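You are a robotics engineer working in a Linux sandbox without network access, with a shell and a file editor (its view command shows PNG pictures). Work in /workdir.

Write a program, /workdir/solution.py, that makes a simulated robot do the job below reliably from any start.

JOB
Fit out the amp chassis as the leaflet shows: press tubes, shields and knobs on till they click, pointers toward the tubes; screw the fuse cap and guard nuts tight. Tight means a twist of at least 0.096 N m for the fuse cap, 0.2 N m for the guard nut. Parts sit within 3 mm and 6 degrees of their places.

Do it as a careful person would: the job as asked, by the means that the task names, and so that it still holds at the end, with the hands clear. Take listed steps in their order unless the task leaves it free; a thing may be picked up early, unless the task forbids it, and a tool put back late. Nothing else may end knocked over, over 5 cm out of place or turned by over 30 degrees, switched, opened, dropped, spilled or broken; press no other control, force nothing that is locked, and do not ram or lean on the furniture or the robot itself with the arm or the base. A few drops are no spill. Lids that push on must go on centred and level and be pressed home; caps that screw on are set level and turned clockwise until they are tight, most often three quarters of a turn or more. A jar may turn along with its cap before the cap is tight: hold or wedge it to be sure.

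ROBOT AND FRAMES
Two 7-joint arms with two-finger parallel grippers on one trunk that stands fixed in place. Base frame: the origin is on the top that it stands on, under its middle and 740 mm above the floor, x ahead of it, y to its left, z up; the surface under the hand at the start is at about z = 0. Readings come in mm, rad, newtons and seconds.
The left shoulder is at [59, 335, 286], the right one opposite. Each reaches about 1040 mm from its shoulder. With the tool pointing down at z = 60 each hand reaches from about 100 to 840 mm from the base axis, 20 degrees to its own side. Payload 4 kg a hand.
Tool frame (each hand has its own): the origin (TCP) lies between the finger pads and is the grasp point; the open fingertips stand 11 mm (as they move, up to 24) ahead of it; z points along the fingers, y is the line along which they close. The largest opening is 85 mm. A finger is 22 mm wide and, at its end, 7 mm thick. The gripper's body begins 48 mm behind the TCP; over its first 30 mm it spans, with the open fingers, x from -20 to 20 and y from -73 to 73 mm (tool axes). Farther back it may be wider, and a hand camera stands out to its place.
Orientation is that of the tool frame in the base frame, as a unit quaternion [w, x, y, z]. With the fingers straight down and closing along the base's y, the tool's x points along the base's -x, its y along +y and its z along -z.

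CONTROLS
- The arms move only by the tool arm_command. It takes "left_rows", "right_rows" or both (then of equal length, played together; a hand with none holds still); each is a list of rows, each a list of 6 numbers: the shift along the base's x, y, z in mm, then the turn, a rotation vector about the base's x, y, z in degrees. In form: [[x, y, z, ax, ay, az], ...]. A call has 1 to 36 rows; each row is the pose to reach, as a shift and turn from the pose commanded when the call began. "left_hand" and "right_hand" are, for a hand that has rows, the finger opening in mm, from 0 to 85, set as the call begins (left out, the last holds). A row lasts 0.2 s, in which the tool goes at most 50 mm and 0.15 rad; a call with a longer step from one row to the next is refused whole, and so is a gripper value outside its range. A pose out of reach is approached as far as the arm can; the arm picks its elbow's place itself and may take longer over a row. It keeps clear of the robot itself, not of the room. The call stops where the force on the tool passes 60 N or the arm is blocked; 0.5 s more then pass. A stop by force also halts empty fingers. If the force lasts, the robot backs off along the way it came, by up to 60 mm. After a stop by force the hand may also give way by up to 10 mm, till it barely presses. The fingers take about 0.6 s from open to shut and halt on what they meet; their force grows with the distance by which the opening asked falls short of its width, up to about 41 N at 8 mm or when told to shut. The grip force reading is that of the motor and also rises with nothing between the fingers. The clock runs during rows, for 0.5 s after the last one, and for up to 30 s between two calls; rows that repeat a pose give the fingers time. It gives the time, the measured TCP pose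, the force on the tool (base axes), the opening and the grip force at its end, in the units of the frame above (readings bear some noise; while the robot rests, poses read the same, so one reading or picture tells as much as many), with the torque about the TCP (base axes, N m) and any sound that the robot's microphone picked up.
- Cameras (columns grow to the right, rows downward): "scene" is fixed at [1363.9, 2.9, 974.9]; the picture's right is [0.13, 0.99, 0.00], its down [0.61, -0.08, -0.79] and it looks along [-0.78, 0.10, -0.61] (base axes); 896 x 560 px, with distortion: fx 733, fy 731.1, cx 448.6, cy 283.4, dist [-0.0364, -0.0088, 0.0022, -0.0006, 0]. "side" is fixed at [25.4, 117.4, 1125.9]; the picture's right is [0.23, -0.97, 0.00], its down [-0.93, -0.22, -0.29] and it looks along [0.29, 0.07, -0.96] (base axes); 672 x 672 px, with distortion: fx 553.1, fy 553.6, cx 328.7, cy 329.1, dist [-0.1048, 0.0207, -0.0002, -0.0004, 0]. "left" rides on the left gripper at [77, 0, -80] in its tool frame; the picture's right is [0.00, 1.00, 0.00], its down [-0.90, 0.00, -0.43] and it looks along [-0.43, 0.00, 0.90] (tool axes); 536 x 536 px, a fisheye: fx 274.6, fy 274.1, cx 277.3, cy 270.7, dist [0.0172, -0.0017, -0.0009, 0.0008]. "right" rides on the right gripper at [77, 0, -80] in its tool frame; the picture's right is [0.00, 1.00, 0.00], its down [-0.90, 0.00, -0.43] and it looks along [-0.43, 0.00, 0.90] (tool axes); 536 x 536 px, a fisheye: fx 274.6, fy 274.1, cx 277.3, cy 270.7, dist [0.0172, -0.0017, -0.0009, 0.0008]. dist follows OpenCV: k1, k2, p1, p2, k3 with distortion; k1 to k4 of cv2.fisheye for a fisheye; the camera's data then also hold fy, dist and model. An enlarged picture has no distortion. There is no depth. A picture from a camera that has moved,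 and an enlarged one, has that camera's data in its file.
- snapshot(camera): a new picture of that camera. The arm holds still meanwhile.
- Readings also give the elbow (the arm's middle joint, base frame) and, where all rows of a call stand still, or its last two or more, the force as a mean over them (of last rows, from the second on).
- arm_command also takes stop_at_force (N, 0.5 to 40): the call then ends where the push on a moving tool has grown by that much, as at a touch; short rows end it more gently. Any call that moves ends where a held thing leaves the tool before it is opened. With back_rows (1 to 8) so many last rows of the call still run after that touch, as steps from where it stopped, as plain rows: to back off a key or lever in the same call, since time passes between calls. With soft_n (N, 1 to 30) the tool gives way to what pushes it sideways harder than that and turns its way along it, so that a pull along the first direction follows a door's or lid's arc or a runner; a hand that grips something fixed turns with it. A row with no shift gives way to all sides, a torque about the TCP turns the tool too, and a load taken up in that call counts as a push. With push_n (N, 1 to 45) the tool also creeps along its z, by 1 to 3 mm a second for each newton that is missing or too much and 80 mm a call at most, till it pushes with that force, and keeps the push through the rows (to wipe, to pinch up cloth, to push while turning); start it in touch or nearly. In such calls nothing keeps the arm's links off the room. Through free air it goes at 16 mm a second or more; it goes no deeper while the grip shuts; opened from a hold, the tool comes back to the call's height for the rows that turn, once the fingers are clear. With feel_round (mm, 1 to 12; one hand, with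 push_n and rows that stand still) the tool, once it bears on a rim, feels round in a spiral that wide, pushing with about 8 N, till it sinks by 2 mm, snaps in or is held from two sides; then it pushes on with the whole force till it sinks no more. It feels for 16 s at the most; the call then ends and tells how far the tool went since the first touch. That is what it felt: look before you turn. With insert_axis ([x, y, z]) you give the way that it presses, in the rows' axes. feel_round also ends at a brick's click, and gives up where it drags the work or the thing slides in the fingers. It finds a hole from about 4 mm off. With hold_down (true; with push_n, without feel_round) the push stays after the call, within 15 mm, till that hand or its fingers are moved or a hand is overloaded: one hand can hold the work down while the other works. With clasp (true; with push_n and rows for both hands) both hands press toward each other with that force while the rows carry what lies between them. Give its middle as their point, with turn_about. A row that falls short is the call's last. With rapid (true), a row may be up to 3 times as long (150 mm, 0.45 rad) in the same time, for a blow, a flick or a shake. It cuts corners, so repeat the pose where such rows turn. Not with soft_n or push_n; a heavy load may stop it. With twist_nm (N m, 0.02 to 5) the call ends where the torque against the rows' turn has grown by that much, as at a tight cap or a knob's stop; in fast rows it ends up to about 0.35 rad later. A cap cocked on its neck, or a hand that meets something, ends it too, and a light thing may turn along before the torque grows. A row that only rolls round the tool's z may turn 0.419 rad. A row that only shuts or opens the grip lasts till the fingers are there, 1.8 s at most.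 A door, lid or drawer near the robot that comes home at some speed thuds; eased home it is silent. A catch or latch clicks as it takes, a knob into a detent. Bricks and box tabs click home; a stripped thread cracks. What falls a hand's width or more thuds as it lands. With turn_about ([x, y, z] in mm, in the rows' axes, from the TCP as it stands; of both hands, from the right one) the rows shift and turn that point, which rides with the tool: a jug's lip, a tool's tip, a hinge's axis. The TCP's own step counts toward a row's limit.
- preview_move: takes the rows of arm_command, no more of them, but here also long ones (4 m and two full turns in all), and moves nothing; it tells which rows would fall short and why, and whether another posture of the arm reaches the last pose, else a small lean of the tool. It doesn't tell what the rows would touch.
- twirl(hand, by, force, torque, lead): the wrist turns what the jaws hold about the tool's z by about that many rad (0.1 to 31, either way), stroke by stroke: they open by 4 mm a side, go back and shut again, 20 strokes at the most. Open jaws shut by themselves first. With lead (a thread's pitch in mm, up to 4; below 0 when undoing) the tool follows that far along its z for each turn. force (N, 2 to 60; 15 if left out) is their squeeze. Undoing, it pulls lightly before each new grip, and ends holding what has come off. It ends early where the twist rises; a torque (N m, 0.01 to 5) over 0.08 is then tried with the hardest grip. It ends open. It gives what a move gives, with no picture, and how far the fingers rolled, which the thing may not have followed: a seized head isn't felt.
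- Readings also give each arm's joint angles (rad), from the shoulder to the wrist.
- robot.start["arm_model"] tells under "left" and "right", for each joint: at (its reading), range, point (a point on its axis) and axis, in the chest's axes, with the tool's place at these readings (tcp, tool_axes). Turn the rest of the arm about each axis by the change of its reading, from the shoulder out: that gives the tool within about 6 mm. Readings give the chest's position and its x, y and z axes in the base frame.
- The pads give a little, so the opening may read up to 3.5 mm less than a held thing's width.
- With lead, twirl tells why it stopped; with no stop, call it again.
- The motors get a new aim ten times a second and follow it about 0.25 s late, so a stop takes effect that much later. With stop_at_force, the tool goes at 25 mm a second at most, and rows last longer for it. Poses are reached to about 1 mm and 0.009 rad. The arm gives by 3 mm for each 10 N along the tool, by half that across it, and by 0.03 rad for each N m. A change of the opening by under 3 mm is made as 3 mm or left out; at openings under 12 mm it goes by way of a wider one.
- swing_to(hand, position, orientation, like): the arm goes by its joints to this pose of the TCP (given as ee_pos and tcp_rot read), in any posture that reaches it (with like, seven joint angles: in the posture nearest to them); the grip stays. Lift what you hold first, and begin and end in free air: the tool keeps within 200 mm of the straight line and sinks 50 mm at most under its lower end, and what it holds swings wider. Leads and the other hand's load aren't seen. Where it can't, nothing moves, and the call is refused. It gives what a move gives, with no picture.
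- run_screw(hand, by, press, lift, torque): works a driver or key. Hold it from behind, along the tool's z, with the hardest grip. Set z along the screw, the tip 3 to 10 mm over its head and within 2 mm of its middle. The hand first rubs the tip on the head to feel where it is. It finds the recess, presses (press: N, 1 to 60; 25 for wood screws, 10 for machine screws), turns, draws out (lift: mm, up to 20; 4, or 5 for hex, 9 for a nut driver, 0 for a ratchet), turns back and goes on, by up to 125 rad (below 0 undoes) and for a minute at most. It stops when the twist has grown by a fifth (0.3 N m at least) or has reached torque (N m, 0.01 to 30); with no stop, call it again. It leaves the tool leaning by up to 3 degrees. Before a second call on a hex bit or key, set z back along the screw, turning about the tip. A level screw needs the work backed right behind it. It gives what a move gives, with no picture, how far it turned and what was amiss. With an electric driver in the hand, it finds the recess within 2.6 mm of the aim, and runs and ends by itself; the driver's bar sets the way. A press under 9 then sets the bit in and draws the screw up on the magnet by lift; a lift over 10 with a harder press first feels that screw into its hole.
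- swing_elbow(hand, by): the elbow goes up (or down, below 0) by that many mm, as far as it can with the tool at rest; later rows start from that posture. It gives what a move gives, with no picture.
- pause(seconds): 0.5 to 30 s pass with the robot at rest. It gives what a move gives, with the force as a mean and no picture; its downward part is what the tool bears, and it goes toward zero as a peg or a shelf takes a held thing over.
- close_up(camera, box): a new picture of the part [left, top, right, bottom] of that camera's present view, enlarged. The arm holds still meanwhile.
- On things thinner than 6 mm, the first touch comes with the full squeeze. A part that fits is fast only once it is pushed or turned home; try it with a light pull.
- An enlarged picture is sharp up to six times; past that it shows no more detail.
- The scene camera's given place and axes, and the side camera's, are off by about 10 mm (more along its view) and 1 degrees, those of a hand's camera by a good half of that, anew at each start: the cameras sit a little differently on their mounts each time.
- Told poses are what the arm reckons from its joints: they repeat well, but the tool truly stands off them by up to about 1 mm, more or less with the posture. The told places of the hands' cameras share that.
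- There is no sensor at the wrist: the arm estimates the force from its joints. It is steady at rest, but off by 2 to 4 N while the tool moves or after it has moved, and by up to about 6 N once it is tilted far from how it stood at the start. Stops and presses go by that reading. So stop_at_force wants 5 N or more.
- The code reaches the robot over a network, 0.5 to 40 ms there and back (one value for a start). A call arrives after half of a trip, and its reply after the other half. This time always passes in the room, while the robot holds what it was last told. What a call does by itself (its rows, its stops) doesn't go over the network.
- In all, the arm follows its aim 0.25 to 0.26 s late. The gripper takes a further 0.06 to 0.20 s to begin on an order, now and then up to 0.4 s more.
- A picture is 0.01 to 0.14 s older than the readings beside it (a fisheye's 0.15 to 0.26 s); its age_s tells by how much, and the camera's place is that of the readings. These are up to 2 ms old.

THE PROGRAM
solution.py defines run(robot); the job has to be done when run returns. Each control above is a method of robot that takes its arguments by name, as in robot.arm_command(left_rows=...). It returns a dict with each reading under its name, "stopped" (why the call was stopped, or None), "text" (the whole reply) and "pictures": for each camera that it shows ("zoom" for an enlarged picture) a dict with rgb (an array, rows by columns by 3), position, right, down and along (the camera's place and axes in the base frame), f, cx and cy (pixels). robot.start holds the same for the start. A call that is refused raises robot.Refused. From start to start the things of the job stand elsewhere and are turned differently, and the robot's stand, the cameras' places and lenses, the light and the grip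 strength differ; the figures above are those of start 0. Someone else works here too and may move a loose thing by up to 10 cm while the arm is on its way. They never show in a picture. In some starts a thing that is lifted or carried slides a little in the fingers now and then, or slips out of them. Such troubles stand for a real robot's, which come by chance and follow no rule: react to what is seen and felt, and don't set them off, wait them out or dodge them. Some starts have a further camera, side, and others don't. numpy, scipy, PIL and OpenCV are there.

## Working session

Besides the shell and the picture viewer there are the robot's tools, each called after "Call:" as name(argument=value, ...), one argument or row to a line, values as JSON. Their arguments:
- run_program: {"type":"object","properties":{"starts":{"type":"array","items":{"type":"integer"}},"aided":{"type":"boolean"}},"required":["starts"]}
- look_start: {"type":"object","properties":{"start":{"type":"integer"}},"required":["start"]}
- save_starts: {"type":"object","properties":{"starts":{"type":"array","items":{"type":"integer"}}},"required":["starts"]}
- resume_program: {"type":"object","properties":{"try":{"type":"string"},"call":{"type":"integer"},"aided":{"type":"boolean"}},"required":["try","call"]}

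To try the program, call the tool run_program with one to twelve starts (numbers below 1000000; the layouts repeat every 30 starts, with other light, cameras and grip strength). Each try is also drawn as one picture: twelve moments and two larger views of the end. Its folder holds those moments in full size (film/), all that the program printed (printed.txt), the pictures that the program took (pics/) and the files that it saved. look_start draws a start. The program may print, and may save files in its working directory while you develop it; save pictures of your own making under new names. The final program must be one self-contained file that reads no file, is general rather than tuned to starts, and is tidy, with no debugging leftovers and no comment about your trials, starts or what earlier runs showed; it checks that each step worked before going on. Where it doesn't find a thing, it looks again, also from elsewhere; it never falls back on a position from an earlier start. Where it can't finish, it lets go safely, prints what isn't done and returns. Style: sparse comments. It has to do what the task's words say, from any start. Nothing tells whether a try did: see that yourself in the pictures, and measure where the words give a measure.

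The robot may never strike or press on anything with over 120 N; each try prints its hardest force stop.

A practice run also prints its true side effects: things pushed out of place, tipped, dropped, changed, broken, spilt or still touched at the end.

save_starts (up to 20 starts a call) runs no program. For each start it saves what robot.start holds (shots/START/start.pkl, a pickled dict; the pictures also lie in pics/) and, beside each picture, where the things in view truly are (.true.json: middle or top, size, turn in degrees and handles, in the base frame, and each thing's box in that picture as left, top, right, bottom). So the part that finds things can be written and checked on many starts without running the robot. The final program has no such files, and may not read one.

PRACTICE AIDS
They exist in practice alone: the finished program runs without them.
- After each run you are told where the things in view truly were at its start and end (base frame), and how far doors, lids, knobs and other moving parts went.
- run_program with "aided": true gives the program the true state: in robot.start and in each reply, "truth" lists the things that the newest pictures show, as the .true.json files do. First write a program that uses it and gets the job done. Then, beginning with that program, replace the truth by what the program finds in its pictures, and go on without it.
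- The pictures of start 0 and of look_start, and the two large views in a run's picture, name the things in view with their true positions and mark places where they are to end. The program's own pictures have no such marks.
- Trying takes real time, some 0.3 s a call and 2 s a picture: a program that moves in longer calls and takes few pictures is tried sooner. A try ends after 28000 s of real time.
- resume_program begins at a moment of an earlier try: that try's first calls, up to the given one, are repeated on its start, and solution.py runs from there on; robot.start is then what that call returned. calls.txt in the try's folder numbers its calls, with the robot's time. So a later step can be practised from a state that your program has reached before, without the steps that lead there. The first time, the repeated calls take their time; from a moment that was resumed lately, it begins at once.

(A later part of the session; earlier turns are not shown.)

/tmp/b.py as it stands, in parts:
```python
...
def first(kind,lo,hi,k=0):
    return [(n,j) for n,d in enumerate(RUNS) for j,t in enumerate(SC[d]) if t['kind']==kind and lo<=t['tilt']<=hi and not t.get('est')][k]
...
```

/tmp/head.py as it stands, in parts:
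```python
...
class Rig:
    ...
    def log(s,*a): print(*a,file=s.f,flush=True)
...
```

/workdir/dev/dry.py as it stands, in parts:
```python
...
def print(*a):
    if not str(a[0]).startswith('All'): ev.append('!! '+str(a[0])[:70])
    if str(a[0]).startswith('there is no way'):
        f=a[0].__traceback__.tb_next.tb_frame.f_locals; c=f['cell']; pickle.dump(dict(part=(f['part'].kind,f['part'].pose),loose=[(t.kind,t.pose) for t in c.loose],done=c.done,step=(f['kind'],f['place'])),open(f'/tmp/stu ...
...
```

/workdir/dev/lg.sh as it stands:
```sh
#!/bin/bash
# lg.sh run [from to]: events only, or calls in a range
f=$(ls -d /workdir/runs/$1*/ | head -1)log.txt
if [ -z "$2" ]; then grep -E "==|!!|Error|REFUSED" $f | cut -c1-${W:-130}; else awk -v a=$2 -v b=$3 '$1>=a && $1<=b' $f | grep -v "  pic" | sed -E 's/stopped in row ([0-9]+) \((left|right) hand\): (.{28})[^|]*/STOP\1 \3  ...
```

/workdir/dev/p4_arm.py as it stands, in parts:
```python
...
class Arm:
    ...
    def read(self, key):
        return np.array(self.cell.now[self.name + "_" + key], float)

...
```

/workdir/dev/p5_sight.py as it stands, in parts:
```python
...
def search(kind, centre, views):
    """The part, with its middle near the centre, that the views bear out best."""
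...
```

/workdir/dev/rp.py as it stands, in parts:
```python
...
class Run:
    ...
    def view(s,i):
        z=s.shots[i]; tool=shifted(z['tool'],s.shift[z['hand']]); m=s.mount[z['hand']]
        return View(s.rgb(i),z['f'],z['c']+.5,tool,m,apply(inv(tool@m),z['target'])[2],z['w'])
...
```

Call:
run_program(
  starts=[1,2,3,4,5,6,7,8,9,10],
  aided=true,
)

```text
start 1: the program ran to its end; ended at 2226 s after 1019 calls; force stops 0; side effects: none; picture: runs/017_start1/film.png
truly, at the start (base frame, mm): amp chassis middle [325.0, -80.0, 66.0], turned -90.0 degrees; tube guard middle [365.0, -482.0, 66.0], turned 0.0 degrees; fuse middle [395.0, -355.0, 24.0], turned -90.0 degrees; rectifier tube middle [392.0, 265.0, 62.0], turned -90.0 degrees; power tube middle [538.0, 304.0, 16.0], turned -33.0 degrees; power tube middle [392.0, 200.0, 57.0], turned -90.0 degrees; guard nut middle [496.0, -363.0, 15.0], turned -104.0 degrees; guard nut middle [515.0, -409.0, 12.0], turned -56.0 degrees; preamp tube middle [325.0, 330.0, 47.0], turned -90.0 degrees; preamp tube middle [421.0, 382.0, 10.0], turned 82.0 degrees; preamp tube middle [269.0, 146.0, 10.0], turned -104.0 degrees; tube shield middle [271.0, 336.0, 24.0], turned -19.0 degrees; tube shield middle [165.0, 271.0, 16.0], turned -19.0 degrees; tube shield middle [180.0, 205.0, 16.0], turned -87.0 degrees; fuse cap middle [444.0, -303.0, 12.0], turned -179.0 degrees; pointer knob middle [239.0, -345.0, 19.0], turned 66.0 degrees
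truly, at the end (base frame, mm): amp chassis middle [325.0, -80.0, 66.0], turned -90.0 degrees; tube guard middle [384.0, -18.0, 112.0], turned 90.0 degrees; fuse middle [252.0, -240.0, 70.0], turned 44.0 degrees; rectifier tube middle [383.0, -70.0, 107.0], turned -136.0 degrees; power tube middle [383.0, 34.0, 102.0], turned 36.0 degrees; power tube middle [383.0, -18.0, 102.0], turned -117.0 degrees; guard nut middle [383.0, 104.0, 63.0], turned 34.0 degrees; guard nut middle [383.0, -140.0, 63.0], turned 31.0 degrees; preamp tube middle [309.0, -35.0, 85.0], turned -150.0 degrees; preamp tube middle [309.0, 85.0, 85.0], turned 31.0 degrees; preamp tube middle [309.0, 25.0, 85.0], turned 15.0 degrees; tube shield middle [309.0, -35.0, 86.0], turned -157.0 degrees; tube shield middle [309.0, 25.0, 86.0], turned 165.0 degrees; tube shield middle [309.0, 85.0, 86.0], turned 59.0 degrees; fuse cap middle [253.0, -240.0, 80.0], turned 38.0 degrees; pointer knob middle [249.0, -160.0, 69.0], turned -90.0 degrees
All parts are fitted. 2226.1

start 2: the program ran to its end; ended at 3073 s after 1343 calls; force stops 0; side effects: none; picture: runs/017_start2/film.png
truly, at the start (base frame, mm): amp chassis middle [275.0, 70.0, 66.0], turned -90.0 degrees; tube guard middle [315.0, -332.0, 66.0], turned 0.0 degrees; fuse middle [345.0, -205.0, 24.0], turned -90.0 degrees; rectifier tube middle [418.0, 345.0, 17.0], turned -5.0 degrees; power tube middle [268.0, 565.0, 26.0], turned 0.0 degrees; power tube middle [342.0, 350.0, 57.0], turned -90.0 degrees; guard nut middle [455.0, -241.0, 15.0], turned -171.0 degrees; guard nut middle [354.0, -268.0, 15.0], turned 132.0 degrees; preamp tube middle [443.0, 504.0, 10.0], turned -134.0 degrees; preamp tube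 middle [343.0, 528.0, 10.0], turned 84.0 degrees; preamp tube middle [408.0, 410.0, 10.0], turned -24.0 degrees; tube shield middle [21.0, 520.0, 16.0], turned 161.0 degrees; tube shield middle [38.0, 451.0, 16.0], turned 158.0 degrees; tube shield middle [184.0, 301.0, 16.0], turned -91.0 degrees; fuse cap middle [345.0, -153.0, 12.0], turned -175.0 degrees; pointer knob middle [124.0, -164.0, 11.0], turned 24.0 degrees
truly, at the end (base frame, mm): amp chassis middle [275.0, 70.0, 66.0], turned -90.0 degrees; tube guard middle [332.0, 132.0, 112.0], turned 90.0 degrees; fuse middle [345.0, -205.0, 24.0], turned -90.0 degrees; rectifier tube middle [333.0, 80.0, 107.0], turned -75.0 degrees; power tube middle [333.0, 184.0, 102.0], turned -167.0 degrees; power tube middle [333.0, 132.0, 102.0], turned -135.0 degrees; guard nut middle [333.0, 10.0, 63.0], turned 170.0 degrees; guard nut middle [333.0, 254.0, 63.0], turned 172.0 degrees; preamp tube middle [259.0, 235.0, 85.0], turned 4.0 degrees; preamp tube middle [259.0, 175.0, 85.0], turned 119.0 degrees; preamp tube middle [259.0, 115.0, 85.0], turned 53.0 degrees; tube shield middle [259.0, 175.0, 86.0], turned 153.0 degrees; tube shield middle [259.0, 115.0, 86.0], turned 91.0 degrees; tube shield middle [184.0, 301.0, 16.0], turned -91.0 degrees; fuse cap middle [345.0, -153.0, 12.0], turned -175.0 degrees; pointer knob middle [124.0, -164.0, 11.0], turned 24.0 degrees
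Not done: shield, fuse, fuse cap, knob, knob, knob 3072.9

start 3: the program ran to its end; ended at 1695 s after 770 calls; force stops 0; side effects: none; picture: runs/017_start3/film.png
truly, at the start (base frame, mm): amp chassis middle [321.0, -36.0, 66.0], turned -88.0 degrees; tube guard middle [365.0, -432.0, 66.0], turned 0.0 degrees; fuse middle [395.0, -305.0, 24.0], turned -90.0 degrees; rectifier tube middle [465.0, 332.0, 20.0], turned -21.0 degrees; power tube middle [464.0, 390.0, 19.0], turned -29.0 degrees; power tube middle [392.0, 250.0, 57.0], turned -90.0 degrees; guard nut middle [463.0, -262.0, 7.0], turned -87.0 degrees; guard nut middle [519.0, -270.0, 8.0], turned -116.0 degrees; preamp tube middle [521.0, 221.0, 10.0], turned -40.0 degrees; preamp tube middle [342.0, 196.0, 10.0], turned -104.0 degrees; preamp tube middle [388.0, 431.0, 10.0], turned 89.0 degrees; tube shield middle [238.0, 401.0, 24.0], turned 11.0 degrees; tube shield middle [255.0, 315.0, 39.0], turned -90.0 degrees; tube shield middle [239.0, 251.0, 24.0], turned -58.0 degrees; fuse cap middle [386.0, -336.0, 20.0], turned -161.0 degrees; pointer knob middle [207.0, -308.0, 11.0], turned -175.0 degrees
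truly, at the end (base frame, mm): amp chassis middle [322.0, -36.0, 66.0], turned -88.0 degrees; tube guard middle [377.0, 27.0, 112.0], turned 92.0 degrees; fuse middle [395.0, -305.0, 24.0], turned -90.0 degrees; rectifier tube middle [379.0, -24.0, 107.0], turned -118.0 degrees; power tube middle [376.0, 80.0, 102.0], turned 31.0 degrees; power tube middle [377.0, 28.0, 102.0], turned -118.0 degrees; guard nut middle [374.0, 150.0, 63.0], turned 49.0 degrees; guard nut middle [381.0, -94.0, 63.0], turned -103.0 degrees; preamp tube middle [304.0, 8.0, 85.0], turned 77.0 degrees; preamp tube middle [316.0, 199.0, 10.0], turned -103.0 degrees; preamp tube middle [302.0, 68.0, 85.0], turned -162.0 degrees; tube shield middle [238.0, 401.0, 24.0], turned 11.0 degrees; tube shield middle [255.0, 315.0, 39.0], turned -90.0 degrees; tube shield middle [239.0, 251.0, 24.0], turned -58.0 degrees; fuse cap middle [386.0, -336.0, 20.0], turned -161.0 degrees; pointer knob middle [207.0, -308.0, 11.0], turned -175.0 degrees
Not done: preamp tube, shield, shield, shield, fuse, fuse cap, knob, knob, knob 1695.2

start 4: the program ran to its end; ended at 2468 s after 1171 calls; force stops 0; side effects: none; picture: runs/017_start4/film.png
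truly, at the start (base frame, mm): amp chassis middle [325.0, -180.0, 66.0], turned -90.0 degrees; tube guard middle [365.0, -582.0, 66.0], turned 0.0 degrees; fuse middle [395.0, -455.0, 24.0], turned -90.0 degrees; rectifier tube middle [392.0, 165.0, 62.0], turned -90.0 degrees; power tube middle [392.0, 230.0, 57.0], turned -90.0 degrees; power tube middle [524.0, 99.0, 16.0], turned -168.0 degrees; guard nut middle [525.0, -451.0, 7.0], turned 139.0 degrees; guard nut middle [460.0, -512.0, 15.0], turned -90.0 degrees; preamp tube middle [385.0, 283.0, 10.0], turned 91.0 degrees; preamp tube middle [486.0, 267.0, 10.0], turned -160.0 degrees; preamp tube middle [461.0, 165.0, 10.0], turned -17.0 degrees; tube shield middle [42.0, 227.0, 16.0], turned -86.0 degrees; tube shield middle [109.0, 132.0, 16.0], turned 131.0 degrees; tube shield middle [220.0, 97.0, 24.0], turned 7.0 degrees; fuse cap middle [445.0, -435.0, 20.0], turned 67.0 degrees; pointer knob middle [232.0, -429.0, 19.0], turned 57.0 degrees
truly, at the end (base frame, mm): amp chassis middle [325.0, -180.0, 66.0], turned -90.0 degrees; tube guard middle [383.0, -119.0, 112.0], turned 90.0 degrees; fuse middle [254.0, -340.0, 70.0], turned -135.0 degrees; rectifier tube middle [383.0, -170.0, 107.0], turned -165.0 degrees; power tube middle [383.0, -118.0, 102.0], turned -165.0 degrees; power tube middle [383.0, -66.0, 102.0], turned 23.0 degrees; guard nut middle [383.0, -240.0, 63.0], turned -176.0 degrees; guard nut middle [383.0, 4.0, 63.0], turned 37.0 degrees; preamp tube middle [309.0, -15.0, 85.0], turned 90.0 degrees; preamp tube middle [309.0, -135.0, 85.0], turned 73.0 degrees; preamp tube middle [309.0, -75.0, 85.0], turned -98.0 degrees; tube shield middle [309.0, -15.0, 86.0], turned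 59.0 degrees; tube shield middle [309.0, -75.0, 86.0], turned -15.0 degrees; tube shield middle [309.0, -135.0, 86.0], turned 140.0 degrees; fuse cap middle [253.0, -340.0, 80.0], turned -174.0 degrees; pointer knob middle [249.0, -195.0, 69.0], turned -89.0 degrees
All parts are fitted. 2468.3

start 5: the program ran to its end; ended at 5646 s after 2283 calls; force stops 0; side effects: none; picture: runs/017_start5/film.png
truly, at the start (base frame, mm): amp chassis middle [329.0, 13.0, 66.0], turned -91.0 degrees; tube guard middle [374.0, -390.0, 66.0], turned 0.0 degrees; fuse middle [405.0, -263.0, 24.0], turned -90.0 degrees; rectifier tube middle [398.0, 362.0, 62.0], turned -91.0 degrees; power tube middle [432.0, 473.0, 24.0], turned -153.0 degrees; power tube middle [397.0, 297.0, 57.0], turned -91.0 degrees; guard nut middle [502.0, -322.0, 15.0], turned 159.0 degrees; guard nut middle [450.0, -338.0, 15.0], turned -67.0 degrees; preamp tube middle [285.0, 260.0, 17.0], turned -153.0 degrees; preamp tube middle [518.0, 293.0, 10.0], turned -35.0 degrees; preamp tube middle [330.0, 299.0, 47.0], turned -91.0 degrees; tube shield middle [288.0, 441.0, 24.0], turned 171.0 degrees; tube shield middle [241.0, 372.0, 24.0], turned -52.0 degrees; tube shield middle [230.0, 267.0, 24.0], turned 154.0 degrees; fuse cap middle [423.0, -292.0, 20.0], turned 175.0 degrees; pointer knob middle [244.0, -304.0, 19.0], turned -72.0 degrees
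truly, at the end (base frame, mm): amp chassis middle [329.0, 13.0, 66.0], turned -91.0 degrees; tube guard middle [387.0, 73.0, 112.0], turned 89.0 degrees; rectifier tube middle [387.0, 22.0, 107.0], turned -138.0 degrees; power tube middle [389.0, 126.0, 102.0], turned 103.0 degrees; power tube middle [388.0, 74.0, 102.0], turned -123.0 degrees; guard nut middle [391.0, 196.0, 63.0], turned -127.0 degrees; guard nut middle [386.0, -48.0, 63.0], turned -84.0 degrees; preamp tube middle [315.0, 118.0, 85.0], turned 119.0 degrees; preamp tube middle [317.0, 178.0, 85.0], turned -61.0 degrees; preamp tube middle [314.0, 58.0, 85.0], turned -171.0 degrees; tube shield middle [317.0, 178.0, 86.0], turned 81.0 degrees; tube shield middle [315.0, 118.0, 86.0], turned -100.0 degrees; tube shield middle [314.0, 58.0, 86.0], turned -129.0 degrees; fuse cap middle [254.0, -145.0, 80.0], turned -141.0 degrees; pointer knob middle [195.0, -210.0, 10.0], turned -139.0 degrees; pointer knob middle [252.0, -65.0, 69.0], turned -90.0 degrees
Not done: knob 5646.4

start 6: the program ran to its end; ended at 5064 s after 2044 calls; force stops 0; side effects: none; picture: runs/017_start6/film.png
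truly, at the start (base frame, mm): amp chassis middle [325.0, -80.0, 66.0], turned -90.0 degrees; tube guard middle [365.0, -482.0, 66.0], turned 0.0 degrees; fuse middle [395.0, -355.0, 24.0], turned -90.0 degrees; rectifier tube middle [460.0, 191.0, 17.0], turned -16.0 degrees; power tube middle [461.0, 251.0, 20.0], turned -48.0 degrees; power tube middle [478.0, 310.0, 16.0], turned 90.0 degrees; guard nut middle [491.0, -330.0, 15.0], turned -59.0 degrees; guard nut middle [505.0, -426.0, 15.0], turned 13.0 degrees; preamp tube middle [333.0, 378.0, 10.0], turned 86.0 degrees; preamp tube middle [323.0, 143.0, 10.0], turned -83.0 degrees; preamp tube middle [494.0, 370.0, 10.0], turned -76.0 degrees; tube shield middle [227.0, 348.0, 24.0], turned -96.0 degrees; tube shield middle [75.0, 205.0, 16.0], turned -159.0 degrees; tube shield middle [190.0, 206.0, 16.0], turned 62.0 degrees; fuse cap middle [398.0, -391.0, 20.0], turned -3.0 degrees; pointer knob middle [180.0, -356.0, 11.0], turned 96.0 degrees
truly, at the end (base frame, mm): amp chassis middle [325.0, -80.0, 66.0], turned -90.0 degrees; tube guard middle [383.0, -19.0, 112.0], turned 90.0 degrees; fuse middle [253.0, -240.0, 70.0], turned -76.0 degrees; rectifier tube middle [383.0, -70.0, 107.0], turned 172.0 degrees; power tube middle [383.0, -18.0, 102.0], turned 67.0 degrees; power tube middle [383.0, 34.0, 102.0], turned -22.0 degrees; guard nut middle [383.0, -140.0, 63.0], turned -60.0 degrees; guard nut middle [383.0, 104.0, 63.0], turned 126.0 degrees; preamp tube middle [309.0, 25.0, 85.0], turned -89.0 degrees; preamp tube middle [309.0, -35.0, 85.0], turned 90.0 degrees; preamp tube middle [309.0, 85.0, 85.0], turned 46.0 degrees; tube shield middle [309.0, 85.0, 86.0], turned 143.0 degrees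; tube shield middle [309.0, -35.0, 86.0], turned -166.0 degrees; tube shield middle [309.0, 25.0, 86.0], turned 180.0 degrees; fuse cap middle [253.0, -240.0, 80.0], turned -17.0 degrees; pointer knob middle [180.0, -356.0, 11.0], turned 96.0 degrees
Not done: fuse cap, knob, knob, knob 5064.4

start 7: the program ran to its end; ended at 4193 s after 1705 calls; force stops 0; side effects: none; picture: runs/017_start7/film.png
truly, at the start (base frame, mm): amp chassis middle [331.0, 27.0, 66.0], turned -89.0 degrees; tube guard middle [365.0, -382.0, 66.0], turned 0.0 degrees; fuse middle [395.0, -255.0, 24.0], turned -90.0 degrees; rectifier tube middle [399.0, 356.0, 62.0], turned -92.0 degrees; power tube middle [535.0, 430.0, 16.0], turned -172.0 degrees; power tube middle [397.0, 291.0, 57.0], turned -92.0 degrees; guard nut middle [454.0, -288.0, 15.0], turned 165.0 degrees; guard nut middle [520.0, -292.0, 8.0], turned 39.0 degrees; preamp tube middle [334.0, 423.0, 47.0], turned -92.0 degrees; preamp tube middle [374.0, 484.0, 10.0], turned 90.0 degrees; preamp tube middle [330.0, 293.0, 47.0], turned -92.0 degrees; tube shield middle [209.0, 467.0, 16.0], turned 113.0 degrees; tube shield middle [262.0, 360.0, 39.0], turned -92.0 degrees; tube shield middle [229.0, 309.0, 24.0], turned -38.0 degrees; fuse cap middle [481.0, -232.0, 20.0], turned 83.0 degrees; pointer knob middle [262.0, -312.0, 19.0], turned 174.0 degrees
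truly, at the end (base frame, mm): amp chassis middle [331.0, 27.0, 66.0], turned -89.0 degrees; tube guard middle [388.0, 89.0, 112.0], turned 91.0 degrees; fuse middle [395.0, -255.0, 24.0], turned -90.0 degrees; rectifier tube middle [389.0, 37.0, 107.0], turned -76.0 degrees; power tube middle [388.0, 141.0, 102.0], turned 38.0 degrees; power tube middle [388.0, 89.0, 102.0], turned -121.0 degrees; guard nut middle [387.0, 211.0, 63.0], turned -62.0 degrees; guard nut middle [390.0, -33.0, 63.0], turned -49.0 degrees; preamp tube middle [334.0, 423.0, 47.0], turned -92.0 degrees; preamp tube middle [374.0, 484.0, 10.0], turned 90.0 degrees; preamp tube middle [330.0, 293.0, 47.0], turned -92.0 degrees; tube shield middle [209.0, 467.0, 16.0], turned 113.0 degrees; tube shield middle [262.0, 360.0, 39.0], turned -92.0 degrees; tube shield middle [229.0, 309.0, 24.0], turned -38.0 degrees; fuse cap middle [481.0, -232.0, 20.0], turned 83.0 degrees; pointer knob middle [262.0, -312.0, 19.0], turned 174.0 degrees
Not done: guard nut, preamp tube, preamp tube, preamp tube, shield, shield, shield, fuse, fuse cap, knob, knob, knob 4192.7

start 8: the program ran to its end; ended at 2692 s after 1276 calls; force stops 0; side effects: none; picture: runs/017_start8/film.png
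truly, at the start (base frame, mm): amp chassis middle [325.0, 20.0, 66.0], turned -90.0 degrees; tube guard middle [365.0, -382.0, 66.0], turned 0.0 degrees; fuse middle [395.0, -255.0, 24.0], turned -90.0 degrees; rectifier tube middle [444.0, 397.0, 30.0], turned -139.0 degrees; power tube middle [432.0, 465.0, 23.0], turned -160.0 degrees; power tube middle [472.0, 305.0, 16.0], turned -15.0 degrees; guard nut middle [524.0, -298.0, 7.0], turned 173.0 degrees; guard nut middle [422.0, -317.0, 15.0], turned 175.0 degrees; preamp tube middle [239.0, 482.0, 10.0], turned 85.0 degrees; preamp tube middle [325.0, 365.0, 47.0], turned -90.0 degrees; preamp tube middle [385.0, 252.0, 10.0], turned 82.0 degrees; tube shield middle [122.0, 434.0, 16.0], turned -102.0 degrees; tube shield middle [177.0, 363.0, 16.0], turned 180.0 degrees; tube shield middle [191.0, 297.0, 20.0], turned -179.0 degrees; fuse cap middle [386.0, -203.0, 12.0], turned -2.0 degrees; pointer knob middle [293.0, -269.0, 19.0], turned 27.0 degrees
truly, at the end (base frame, mm): amp chassis middle [325.0, 20.0, 66.0], turned -90.0 degrees; tube guard middle [384.0, 81.0, 112.0], turned 90.0 degrees; fuse middle [395.0, -255.0, 24.0], turned -90.0 degrees; rectifier tube middle [383.0, 30.0, 107.0], turned 9.0 degrees; power tube middle [383.0, 82.0, 102.0], turned 94.0 degrees; power tube middle [383.0, 134.0, 102.0], turned -12.0 degrees; guard nut middle [383.0, -40.0, 63.0], turned 83.0 degrees; guard nut middle [383.0, 204.0, 63.0], turned -87.0 degrees; preamp tube middle [309.0, 125.0, 85.0], turned 74.0 degrees; preamp tube middle [309.0, 65.0, 85.0], turned 105.0 degrees; preamp tube middle [309.0, 185.0, 85.0], turned 157.0 degrees; tube shield middle [126.0, 80.0, 16.0], turned -164.0 degrees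; tube shield middle [309.0, 65.0, 86.0], turned -170.0 degrees; tube shield middle [309.0, 125.0, 86.0], turned 164.0 degrees; fuse cap middle [386.0, -203.0, 12.0], turned -2.0 degrees; pointer knob middle [293.0, -269.0, 19.0], turned 27.0 degrees
Not done: shield, fuse, fuse cap, knob, knob, knob 2692.1

start 9: the program ran to its end; ended at 3903 s after 1629 calls; force stops 0; side effects: none; picture: runs/017_start9/film.png
truly, at the start (base frame, mm): amp chassis middle [325.0, -180.0, 66.0], turned -90.0 degrees; tube guard middle [369.0, -594.0, 66.0], turned -1.0 degrees; fuse middle [402.0, -468.0, 24.0], turned -91.0 degrees; rectifier tube middle [392.0, 165.0, 62.0], turned -90.0 degrees; power tube middle [481.0, 216.0, 16.0], turned 90.0 degrees; power tube middle [538.0, 140.0, 16.0], turned 166.0 degrees; guard nut middle [459.0, -417.0, 7.0], turned 165.0 degrees; guard nut middle [498.0, -540.0, 15.0], turned -75.0 degrees; preamp tube middle [325.0, 230.0, 47.0], turned -90.0 degrees; preamp tube middle [467.0, 56.0, 10.0], turned -15.0 degrees; preamp tube middle [266.0, 58.0, 16.0], turned -152.0 degrees; tube shield middle [281.0, 205.0, 24.0], turned -6.0 degrees; tube shield middle [100.0, 160.0, 16.0], turned 121.0 degrees; tube shield middle [147.0, 120.0, 16.0], turned -34.0 degrees; fuse cap middle [414.0, -520.0, 20.0], turned -6.0 degrees; pointer knob middle [277.0, -444.0, 19.0], turned 151.0 degrees
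truly, at the end (base frame, mm): amp chassis middle [325.0, -180.0, 66.0], turned -90.0 degrees; tube guard middle [383.0, -119.0, 112.0], turned 90.0 degrees; fuse middle [402.0, -468.0, 24.0], turned -91.0 degrees; rectifier tube middle [383.0, -170.0, 107.0], turned -120.0 degrees; power tube middle [383.0, -66.0, 102.0], turned -98.0 degrees; power tube middle [383.0, -118.0, 102.0], turned 52.0 degrees; guard nut middle [383.0, -240.0, 63.0], turned 154.0 degrees; guard nut middle [383.0, 4.0, 63.0], turned -121.0 degrees; preamp tube middle [325.0, 230.0, 47.0], turned -90.0 degrees; preamp tube middle [467.0, 56.0, 10.0], turned -15.0 degrees; preamp tube middle [266.0, 57.0, 16.0], turned -150.0 degrees; tube shield middle [281.0, 205.0, 24.0], turned -6.0 degrees; tube shield middle [100.0, 160.0, 16.0], turned 121.0 degrees; tube shield middle [147.0, 120.0, 16.0], turned -34.0 degrees; fuse cap middle [414.0, -520.0, 20.0], turned -6.0 degrees; pointer knob middle [277.0, -444.0, 19.0], turned 151.0 degrees
Not done: guard nut, preamp tube, preamp tube, preamp tube, shield, shield, shield, fuse, fuse cap, knob, knob, knob 3903.0

start 10: the program ran to its end; ended at 3134 s after 1285 calls; force stops 0; side effects: none; picture: runs/017_start10/film.png
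truly, at the start (base frame, mm): amp chassis middle [325.0, -80.0, 66.0], turned -90.0 degrees; tube guard middle [308.0, -498.0, 66.0], turned 0.0 degrees; fuse middle [395.0, -355.0, 24.0], turned -90.0 degrees; rectifier tube middle [392.0, 265.0, 62.0], turned -90.0 degrees; power tube middle [504.0, 260.0, 16.0], turned 177.0 degrees; power tube middle [402.0, 147.0, 51.0], turned 170.0 degrees; guard nut middle [454.0, -318.0, 10.0], turned -158.0 degrees; guard nut middle [421.0, -415.0, 15.0], turned -91.0 degrees; preamp tube middle [451.0, 160.0, 10.0], turned -179.0 degrees; preamp tube middle [325.0, 265.0, 47.0], turned -90.0 degrees; preamp tube middle [407.0, 384.0, 10.0], turned 89.0 degrees; tube shield middle [128.0, 330.0, 16.0], turned -7.0 degrees; tube shield middle [274.0, 268.0, 24.0], turned -178.0 degrees; tube shield middle [258.0, 180.0, 24.0], turned 36.0 degrees; fuse cap middle [500.0, -415.0, 20.0], turned 89.0 degrees; pointer knob middle [202.0, -435.0, 11.0], turned -63.0 degrees
truly, at the end (base frame, mm): amp chassis middle [325.0, -80.0, 66.0], turned -90.0 degrees; tube guard middle [383.0, -17.0, 112.0], turned 90.0 degrees; fuse middle [395.0, -355.0, 24.0], turned -90.0 degrees; rectifier tube middle [383.0, -70.0, 107.0], turned -150.0 degrees; power tube middle [383.0, 34.0, 102.0], turned -83.0 degrees; power tube middle [383.0, -18.0, 102.0], turned 171.0 degrees; guard nut middle [383.0, -140.0, 64.0], turned 180.0 degrees; guard nut middle [383.0, 104.0, 63.0], turned 16.0 degrees; preamp tube middle [451.0, 160.0, 10.0], turned -179.0 degrees; preamp tube middle [325.0, 265.0, 47.0], turned -90.0 degrees; preamp tube middle [407.0, 384.0, 10.0], turned 89.0 degrees; tube shield middle [128.0, 330.0, 16.0], turned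 -7.0 degrees; tube shield middle [274.0, 268.0, 24.0], turned -178.0 degrees; tube shield middle [258.0, 180.0, 24.0], turned 36.0 degrees; fuse cap middle [500.0, -415.0, 20.0], turned 89.0 degrees; pointer knob middle [202.0, -435.0, 11.0], turned -63.0 degrees
Not done: guard nut, preamp tube, preamp tube, preamp tube, shield, shield, shield, fuse, fuse cap, knob, knob, knob 3133.8
```

```bash
cd /workdir
awk 'NR%25==0' /tmp/mem.log | head -12; for s in 1 2 3 4 5 6 7 8 9 10; do echo "-- $s"; grep -E "!!|REFUSED|Error" runs/017_start$s/log.txt | cut -c1-90 | sed -E 's/^([0-9]+) [0-9]+ (!! )?/\1\t/' | awk -F'\t' '{a[$2]=a[$2]" "$1; if(!($2 in o)){o[$2]=++n; k[n]=$2}} END{for(i=1;i<=n;i++) print k[i]":"a[k[i]]}' | cut -c1-150; done
```

```text
-- 1
REFUSED swing_to swing_to was refused: it found no way there; nothing moved [ 1.1: 625
REFUSED swing_to swing_to was refused: it found no way there; nothing moved [ 1. : 776
REFUSED swing_to swing_to was refused: it found no way there; nothing moved [ 1.2: 873 927 929 929
All parts are fitted.: 1013
-- 2
the power tube is not where it was: 131
REFUSED swing_to swing_to was refused: it found no way there; nothing moved [ 0.9 : 188
REFUSED swing_to swing_to was refused: it found no way there; nothing moved [1.  0: 216
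REFUSED swing_to swing_to was refused: it found no way there; nothing moved [-0.4 : 216
the fingers missed the guard nut: 240
the guard nut does not get tight: 577 593 618 633 648
the guard nut is not where it was: 602
the preamp tube does not go into its seat: 731
the preamp tube is not where it was: 751 759
REFUSED swing_to swing_to was refused: it found no way there; nothing moved [ 1. : 781
REFUSED swing_to swing_to was refused: it found no way there; nothing moved [ 0.1: 830
REFUSED swing_to swing_to was refused: it found no way there; nothing moved [-0.1: 830
REFUSED swing_to swing_to was refused: it found no way there; nothing moved [ 1.1: 856
REFUSED swing_to swing_to was refused: it found no way there; nothing moved [-0.6: 892
the fingers missed the shield: 922 935
REFUSED swing_to swing_to was refused: it found no way there; nothing moved [ 0.7: 949 950
REFUSED swing_to swing_to was refused: it found no way there; nothing moved [ 1.: 1029 1049 1050 1051 1052 1072 1073 1074 1075 1076 1125 1143 1144 114
swing_to was refused: it found no way there; nothing moved: 1029 1052 1076 1125 1146 1169 1193 1215 1256 1284
REFUSED swing_to swing_to was refused: it found no way there; nothing moved [1.7: 1097
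the shield is not where it was: 1103 1234
REFUSED swing_to swing_to was refused: it found no way there; nothing moved [ 0.: 1119 1119 1121 1187
Not done: shield, fuse, fuse cap, knob, knob, knob: 1290
-- 3
REFUSED swing_to swing_to was refused: it found no way there; nothing moved [-0.4 : 135
REFUSED swing_to swing_to was refused: it found no way there; nothing moved [-0.1 : 135
REFUSED swing_to swing_to was refused: it found no way there; nothing moved [-0.3: 540
REFUSED swing_to swing_to was refused: it found no way there; nothing moved [ 1.3: 598
the preamp tube is not where it was: 641 652 665 677 689 701 712 725 738 751 762
Not done: preamp tube, shield, shield, shield, fuse, fuse cap, knob, knob, kno: 766
-- 4
REFUSED swing_to swing_to was refused: it found no way there; nothing moved [-0.6 : 103 104
REFUSED swing_to swing_to was refused: it found no way there; nothing moved [1.  0: 179
REFUSED swing_to swing_to was refused: it found no way there; nothing moved [ 0.9: 597 598
REFUSED swing_to swing_to was refused: it found no way there; nothing moved [ 0.6: 628
REFUSED swing_to swing_to was refused: it found no way there; nothing moved [ 0.2: 767
the fuse is not where it was: 810
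REFUSED swing_to swing_to was refused: it found no way there; nothing moved [-0.: 1053 1054
All parts are fitted.: 1162
-- 5
the knob slipped out of the fingers: 822
the fingers missed the knob: 944 992 1008 1023 1036
REFUSED swing_to swing_to was refused: it found no way there; nothing moved [ 1.: 1143 1144
REFUSED swing_to swing_to was refused: it found no way there; nothing moved [ 0.: 1146
no knob is to be found: 1178 1278 1378 1478 1579 1679 1779 1879 1979 2079 2179 2279
Not done: knob: 2280
-- 6
REFUSED swing_to swing_to was refused: it found no way there; nothing moved [0.4 0: 117
the preamp tube slipped out of the fingers: 590
REFUSED swing_to swing_to was refused: it found no way there; nothing moved [ 1.2: 735
REFUSED swing_to swing_to was refused: it found no way there; nothing moved [ 3. : 806
REFUSED swing_to swing_to was refused: it found no way there; nothing moved [ 1.4: 843
REFUSED swing_to swing_to was refused: it found no way there; nothing moved [ 1. : 843
the left arm stopped on its way: 860
the fuse cap does not get tight: 1020
no fuse cap is to be found: 1113 1205 1297 1390 1482 1574 1666 1759 1851 1944 2038
Not done: fuse cap, knob, knob, knob: 2039
-- 7
REFUSED swing_to swing_to was refused: it found no way there; nothing moved [-0.2 : 132
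the left arm stopped on its way: 134
REFUSED swing_to swing_to was refused: it found no way there; nothing moved [ 0.9 : 169 169
the guard nut does not get tight: 574
no guard nut is to be found: 677 779 881 983 1085 1187 1289 1391 1494 1596 1701
Not done: guard nut, preamp tube, preamp tube, preamp tube, shield, shield, s: 1702
-- 8
the power tube is not where it was: 98
REFUSED swing_to swing_to was refused: it found no way there; nothing moved [-0.2 : 141
REFUSED swing_to swing_to was refused: it found no way there; nothing moved [ 0.  : 141
REFUSED swing_to swing_to was refused: it found no way there; nothing moved [-3.  : 172
REFUSED swing_to swing_to was refused: it found no way there; nothing moved [ 1.2 : 176
REFUSED swing_to swing_to was refused: it found no way there; nothing moved [ 0.2 : 176
the fingers missed the preamp tube: 591 607 689
REFUSED swing_to swing_to was refused: it found no way there; nothing moved [-0.4: 622
REFUSED swing_to swing_to was refused: it found no way there; nothing moved [-0.7: 622
the preamp tube slipped out of the fingers: 717
the shield is not where it was: 800
REFUSED swing_to swing_to was refused: it found no way there; nothing moved [ 1.2: 961 961
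swing_to was refused: it found no way there; nothing moved: 961 1004 1027 1054 1102 1105 1135 1167 1208
the right arm stopped on its way: 977 1078 1190
REFUSED swing_to swing_to was refused: it found no way there; nothing moved [-2.6: 992 993
REFUSED swing_to swing_to was refused: it found no way there; nothing moved [-2.8: 995
REFUSED swing_to swing_to was refused: it found no way there; nothing moved [-2.7: 995
REFUSED swing_to swing_to was refused: it found no way there; nothing moved [-1.: 1002 1003 1004 1052 1053 1054 1100 1101 1102 1102 1131 1132 1133 113
REFUSED swing_to swing_to was refused: it found no way there; nothing moved [-2.: 1005 1006 1006 1044 1045 1055 1056 1058 1058 1060 1096 1104 1104 110
REFUSED swing_to swing_to was refused: it found no way there; nothing moved [ 1.: 1026 1027 1207 1208
REFUSED swing_to swing_to was refused: it found no way there; nothing moved [-3.: 1156 1159
Not done: shield, fuse, fuse cap, knob, knob, knob: 1212
-- 9
the guard nut does not get tight: 560
no guard nut is to be found: 662 771 934 1040 1201 1306 1413 1518 1624
REFUSED swing_to swing_to was refused: it found no way there; nothing moved [-2.3: 719 721
REFUSED swing_to swing_to was refused: it found no way there; nothing moved [-1.9: 719
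the right arm stopped on its way: 828 1096
Not done: guard nut, preamp tube, preamp tube, preamp tube, shield, shield, s: 1626
-- 10
the power tube is not where it was: 95
REFUSED swing_to swing_to was refused: it found no way there; nothing moved [0.1 0: 180
the guard nut slipped out of the fingers: 411
the guard nut does not get tight: 456
no guard nut is to be found: 547 639 731 823 915 1007 1099 1191 1283
Not done: guard nut, preamp tube, preamp tube, preamp tube, shield, shield, s: 1284
```

```bash
cd /workdir && cat > dev/scr.py <<'E'
import sys,re,glob
for f in sorted(glob.glob(f'/workdir/runs/{sys.argv[1]}*/log.txt')):
    L=open(f).read().split('\n')
    for i,l in enumerate(L):
        if '== screw' not in l: continue
        out=[]; prev=None; first=None
        for m in L[i+1:]:
            if '==' in m or '!!' in m: break
            g=re.search(r'(screw roll|screw grip).*Mz(-?[\d.]+) w([\d.]+).*\[(.*)\] *$',m)
            if not g: continue
            if g[1]=='screw roll': prev=g
            elif prev: out.append(f"{float(prev[2])*100:.0f}/{float(g[2])*100:.0f}"); last=g[4]; first=first or g[4]; out[-1]+='*'*(len(out)>1 and last==before); before=last
        print(f.split('/')[-2][4:],l.split()[0],l.split()[-1],len(out),first and first[1:3],first and last[1:3],' '.join(out[:3]),'..',' '.join(out[-9:]),m[-22:] if '!!' in m else '')
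E
python3 dev/scr.py 017
```

```text
start1 218 nut 40 69 63 2/-5 9/5 4/3 .. 6/-5 4/7 2/-5 -7/-6 9/-2 -1/-11 17/1 27/-4* 24/-1 
start1 366 nut 42 69 63 2/1 -3/-4 0/3 .. 3/4 -5/-3 14/-3 33/8 24/5 34/7* 20/1 26/2* 27/1 
start1 883 cap 7 83 80 9/5 3/7 0/-7 .. 9/5 3/7 0/-7 9/12 7/5 36/8 40/-2* 
start10 227 nut 49 69 63 -7/-6 -13/-7 -14/-15 .. -1/-16* 7/-10 16/-3* 1/-5 21/0* -8/-19 12/-5* 12/-11 13/-14* 
start10 439 nut 1 64 64 -6/-7 .. -6/-7 nut does not get tight
start2 260 nut 37 69 63 -6/5 -10/-8 2/-7 .. 2/9 3/6 6/0 5/8 3/-7 1/-1 1/1 29/-3 27/4 
start2 397 nut 54 69 63 -2/0 -6/-6 5/5 .. 21/4 20/2* 14/-9 17/1* 23/7* 11/-1 10/-3* 23/6* 24/7 nut does not get tight
start2 577 nut 1 63 63 -9/-11 .. -9/-11 nut does not get tight
start2 602 nut 1 63 63 -28/-26 .. -28/-26 nut does not get tight
start2 618 nut 1 63 63 -4/-5 .. -4/-5 nut does not get tight
start2 633 nut 1 63 63 -18/-24 .. -18/-24 nut does not get tight
start2 648 nut 16 63 63 3/-12 -8/-24* 10/-12 .. 5/-13* 15/-9* -4/-19 11/-8* 15/-10* -2/-17 15/-4* 5/-21* 25/0* 
start3 233 nut 38 69 64 -1/-6 -5/-3 -1/1 .. -4/-8 -1/1 0/3 -15/-12 -9/-8 -2/-5 -1/3 33/4 20/-6 
start3 375 nut 40 69 63 -7/-2 -2/0 -7/-4 .. 0/-2 -5/-3 1/3 -2/-4 6/-5 4/-9 21/3 26/-5* 25/-3 
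start4 227 nut 50 69 63 14/15 -5/-1 10/10 .. 17/-1 11/-9* 33/13 3/-8* 28/7* 6/-9 9/-4* 35/11* 6/-18 
start4 406 nut 40 69 63 -2/-2 -3/-1 3/4 .. -1/-2 -9/-7 -1/-4 3/0 13/5 28/-8 18/5* 40/2 29/1* 
start4 853 cap 10 83 80 -7/4 -7/-23 -1/-9 .. -7/-23 -1/-9 -13/-12 -9/-13 -22/-17 9/-14 9/-9* 16/-13* 23/-5* 
start5 224 nut 38 69 63 -7/0 -7/-9 -4/-4 .. -11/-13 -9/-9 7/4 -7/-5 -24/-23 -1/-1 -2/-11 11/-14 42/-1 
start5 366 nut 38 69 63 -12/-13 -9/-8 -9/-13 .. 4/1 -5/-4 14/3 13/15 11/7 11/9 20/6 45/15 28/0 
start5 777 cap 8 83 80 8/4 6/0 1/3 .. 8/4 6/0 1/3 21/16 18/10 7/12 40/9 41/11* 
start6 226 nut 40 69 63 -10/-16 3/-26 -25/-33 .. -24/-21 -15/-4 -11/-16 -8/-7 9/-4 21/2 -7/-17 1/-21* 4/-19 
start6 375 nut 38 69 63 -11/-28 -9/3 -11/-11 .. -6/-8 -22/-19 -9/-11 1/1 -18/-21 -16/-17 -4/-9 -1/-28 23/-1 
start6 962 cap 14 83 80 6/5 13/18 2/4 .. 11/19 28/17 22/11* 10/-6* 24/5* 23/9* 31/7* 32/16* 22/6* cap does not get tight
start7 259 nut 37 69 63 18/8 5/10 11/18 .. 16/6 10/14 14/9 12/17 12/9 20/10 10/12 47/9 29/6 
start7 398 nut 54 69 63 21/18 21/17 18/19 .. 28/11* 33/13 37/17* 35/17* 47/27 32/10* 26/12 34/4* 30/10* nut does not get tight
start8 242 nut 38 69 63 0/-4 3/1 20/5 .. 1/7 8/3 2/8 5/7 -5/-4 17/11 3/1 40/15 26/3 
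start8 383 nut 52 69 63 5/11 12/7 24/24 .. 30/14* 29/9 25/16* 20/2 16/0* 18/2* 16/3 44/18* 25/2 
start9 223 nut 44 69 63 -2/-4 -6/-12 -2/-8 .. 1/-15 36/10 2/-13 8/-8 12/-5* 10/-7 -3/-16* 12/-12 22/-8 
start9 384 nut 54 69 63 0/1 -19/-19 -15/-14 .. 7/-3* -9/-18 2/-7* -11/-17 -9/-17* -14/-28 21/5 8/-15* 4/-11 nut does not get tight
```

```bash
cd /workdir && W=170 dev/lg.sh 017_start10 405 456 | grep -v "swing . inspect" | sed -E 's/ d \[[^]]*\]//'; python3 - <<'E'
import re,glob,numpy as np
for f in sorted(glob.glob('/workdir/runs/017*/log.txt')):
    L=open(f).read().split('\n')
    for i,l in enumerate(L):
        if '== screw' not in l: continue
        Y=[]
        for m in L[i+1:]:
            if '==' in m or '!!' in m: break
            g=re.search(r'\[\(([\d.]+), (-?[\d.]+)\)\] *$',m)
            if g: Y.append(float(g[2]))
        d=(np.diff(Y)-60)%360-300
        if len(Y)>9: print(f.split('/')[-2][9:],l.split()[-1],-d.sum(),end='; ')
E
```

```text
405 807 swing r install pick [ 429.4 -421.2 99.6] F [ 0.2 1. -0.6] Mz-0.13 w39.7 
407 808 r install pick [ 429.4 -421.3 84.1] F [-0.3 2.4 -1.8] Mz-0.07 w39.7 
408 811 r install pick [ 428.9 -421. 39.6] F [0.2 0.1 0.3] Mz-0.18 w39.7 
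409 812 r pick grip [ 429. -421. 39.6] F [0.4 0.2 0.5] Mz-0.17 w24.4 
410 816 r install pick [ 429.1 -421.4 109.9] F [-0.4 0.6 -0.7] Mz-0.11 w24.4 | [ 429.3 -421.5 84.9] t0.1 err[-0.7 -0.5 -0.1] dt0.1 
411 819 swing r insert bring [ 453.1 -342.6 168. ] F [-0.1 -0.5 -0.6] Mz-0.22 w12.5 heard: thud stopped (right hand): the held thing left the tool;
411 819 !! the guard nut slipped out of the fingers
417 829 == install guard nut (58, -60)
423 844 == closer guard nut [ 452.3 -314. 6.6] -> [ 452.4 -314.9 7. ] t23.7 err[-0.6 -0.9 -3. ] dt-134.3 s0.60
423 844 == pick right slant15 w25 open39 tilt10 cost3.7 hold [-2.8 0. 31.2]
424 846 r pick grip [ 457.6 -305. 117.9] F [-0.7 -0.6 -1.2] Mz-0.13 w39.7 
425 849 swing r install pick [ 459.5 -300.3 150.2] F [ 0.2 -0.1 -0.1] Mz-0.13 w39.7 
426 850 swing r install pick [ 459.2 -300.1 89.6] F [-0.1 0.9 -0.9] Mz-0.01 w39.7 
428 851 r install pick [ 458.1 -303.2 75.8] F [-0.1 0.3 0.2] Mz-0.09 w39.7 
429 855 r install pick [ 454.4 -309.4 31.6] F [ 1.3 0.3 -0.1] Mz-0.19 w39.7 
430 856 r pick grip [ 454.3 -309.5 31.5] F [0.9 0.7 0. ] Mz-0.17 w24.9 
431 859 r install pick [ 454. -309.9 101.5] F [ 0. 0.5 -0.8] Mz-0.20 w24.9 | [ 452.3 -315.2 77. ] t23.7 err[-0.7 -1.2 -3. ] dt-134.3 
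432 862 swing r insert bring [ 383.7 -144.9 421.2] F [ 0.9 -1.7 -2.2] Mz-0.16 w24.9 | [ 382.1 -140.1 396.6] t0.4 err[-0.9 -0.1 -4.4] dt-177.6 
433 865 swing r insert bring [ 400.5 -157.6 148.4] F [-0.4 -0.6 -1.6] Mz-0.11 w24.9 | [ 398.6 -153.4 123.7] t1.5 err[-0.4 -0.4 -3.3] dt-177.5 
434 867 swing r insert bring [ 383.2 -145.5 120.8] F [ 1.3 -1.2 -1.7] Mz-0.10 w24.9 | [ 381.7 -140.6 96.2] t0.2 err[-0.3 -0.6 -3.8] dt-178.8 
436 870 r insert sink [ 383.3 -145.1 90.3] F [-0.2 -0.9 -0.3] Mz-0.12 w24.9 | [ 381.7 -140.2 65.8] t0.2 err[-0.3 -0.2 -3.2] dt-178.8 
437 871 r let_go grip [ 383.3 -145.1 90.3] F [-0.1 -0.5 0.2] Mz-0.12 w34.5 
438 873 r install let_go [ 388.4 -160.8 148.9] F [1.3 0.1 0. ] Mz-0.06 w34.5 
439 873 == screw guard nut
440 883 swing r screw come_over [ 527.3 -197.2 134.4] F [ 0.1 1.9 -1. ] Mz-0.10 w34.5 [] 
441 886 swing r screw come_over [ 382.4 -140.3 122.8] F [ 0.6 1.2 -0.1] Mz-0.01 w34.5 [] 
442 889 r install screw [ 382.5 -140.5 90.6] F [-0.3 -0.7 -0.3] Mz-0.01 w34.5 
443 891 r screw roll [ 382.6 -140.1 90.9] F [-1.8 1. -0.6] Mz-0.08 w34.5 [(64.0, 180.0)] 
444 894 r screw roll [ 382. -140.4 90.9] F [ 0.8 -1.2 -0.7] Mz-0.06 w15.1 [(64.0, 180.0)] 
445 894 r screw grip [ 382. -140.4 90.8] F [ 0.9 -1.2 -0.5] Mz-0.07 w34.5 [(64.0, 180.0)] 
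446 896 r screw let_go [ 382.1 -140.5 151.5] F [ 0.7 0.8 -1.6] Mz-0.16 w34.5 [] 
456 916 !! the guard nut does not get tight
456 916 == install guard nut (58, -60)
1 nut 2174.0; 1 nut 2175.0; 1 cap 1081.0; 10 nut 2179.0; 2 nut 2173.0; 2 nut 2180.0; 2 nut 5.0; 3 nut 2163.0; 3 nut 2174.0; 4 nut 2178.0; 4 nut 2175.0; 4 cap 1080.0; 5 nut 2194.0; 5 nut 2188.0; 5 cap 1080.0; 6 nut 2175.0; 6 nut 2174.0; 6 cap 1080.0; 7 nut 2173.0; 7 nut 2182.0; 8 nut 2176.0; 8 nut 2183.0; 9 nut 2178.0; 9 nut 2183.0; 
```

```bash
cd /workdir && python3 - <<'E'
import re,glob,numpy as np
for f in sorted(glob.glob('/workdir/runs/017*/log.txt')):
    L=open(f).read().split('\n')
    for i,l in enumerate(L):
        if '== screw' not in l: continue
        Y=[];K=[]
        for m in L[i+1:]:
            if '==' in m or '!!' in m: break
            g=re.search(r'\[\(([\d.]+), (-?[\d.]+)\)\] *$',m)
            if g: Y.append(float(g[2])); K.append('grip' in m)
        c=-np.r_[0,np.cumsum((np.diff(Y)-60)%360-300)]
        if len(Y)>9:
            s=c[np.array(K)].astype(int); base=2160 if l.endswith('nut') else 1080
            print(f.split('/')[-2][9:],l.split()[-1],c[:7].astype(int),np.diff(s)[2:5],*(s[s>base-70]-base)[:18])
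E
```

```text
1 nut [  0  61  61  61 121 121 121] [60 60 61] -53 2 12 13 13 14
1 nut [  0  60  60  60 120 120 120] [60 60 60] -57 2 12 13 13 14 14 15
1 cap [  0 181 181 181 362 362 362] [182 182 174] 1 1
10 nut [  0  60  60  60 120 120 120] [60 60 60] -56 4 13 14 15 15 15 16 16 17 17 18 18 19 19
2 nut [  0  60  60  60 121 121 121] [60 59 60] -55 4 13
2 nut [  0  60  60  60 119 119 119] [60 60 60] -59 1 13 14 14 15 15 15 16 16 16 17 17 18 18 18 19 19
2 nut [0 1 1 1 1 1 1] [0 0 0]
3 nut [  0  60  60  60 120 120 120] [60 60 60] -58 -1 2 3
3 nut [  0  61  61  61 121 121 121] [60 60 60] -54 4 12 13 13 14
4 nut [  0  60  60  60 120 120 120] [60 60 60] -59 1 13 13 14 14 14 15 15 16 16 16 17 17 17 18
4 nut [  0  60  60  60 121 121 121] [60 60 60] -55 5 14 14 15 15
4 cap [  0 153 153 153 309 309 309] [157 156 157] 0 0 0 0
5 nut [  0  60  60  60 120 120 120] [60 60 60] -59 -1 25 34
5 nut [  0  60  59  59 120 120 120] [60 60 60] -58 2 26 28
5 cap [  0 170 170 170 341 340 340] [171 169 171] -59 0 0
6 nut [  0  60  60  60 120 121 121] [60 60 60] -56 4 13 14 14 15
6 nut [  0  60  60  60 120 120 120] [60 61 60] -56 4 12 14
6 cap [  0 159 159 159 317 317 317] [159 160 161] 0 0 0 0 0 0 0 0
7 nut [  0  60  60  60 120 120 120] [60 60 61] -51 8 13
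7 nut [  0  61  61  61 121 121 121] [60 59 61] -57 3 14 16 17 17 17 18 18 19 19 19 20 20 20 21 21 22
8 nut [  0  60  60  60 120 120 120] [61 60 60] -58 -2 14 16
8 nut [  0  60  60  60 119 120 120] [60 60 59] -58 2 13 15 16 16 18 18 19 19 20 20 21 21 21 22 22 23
9 nut [  0  60  60  60 120 120 120] [61 60 60] -55 4 13 14 15 15 16 16 17 18
9 nut [  0  60  60  60 120 120 120] [60 60 60] -54 5 13 15 15 16 16 17 17 18 18 18 19 19 20 20 21 22
```

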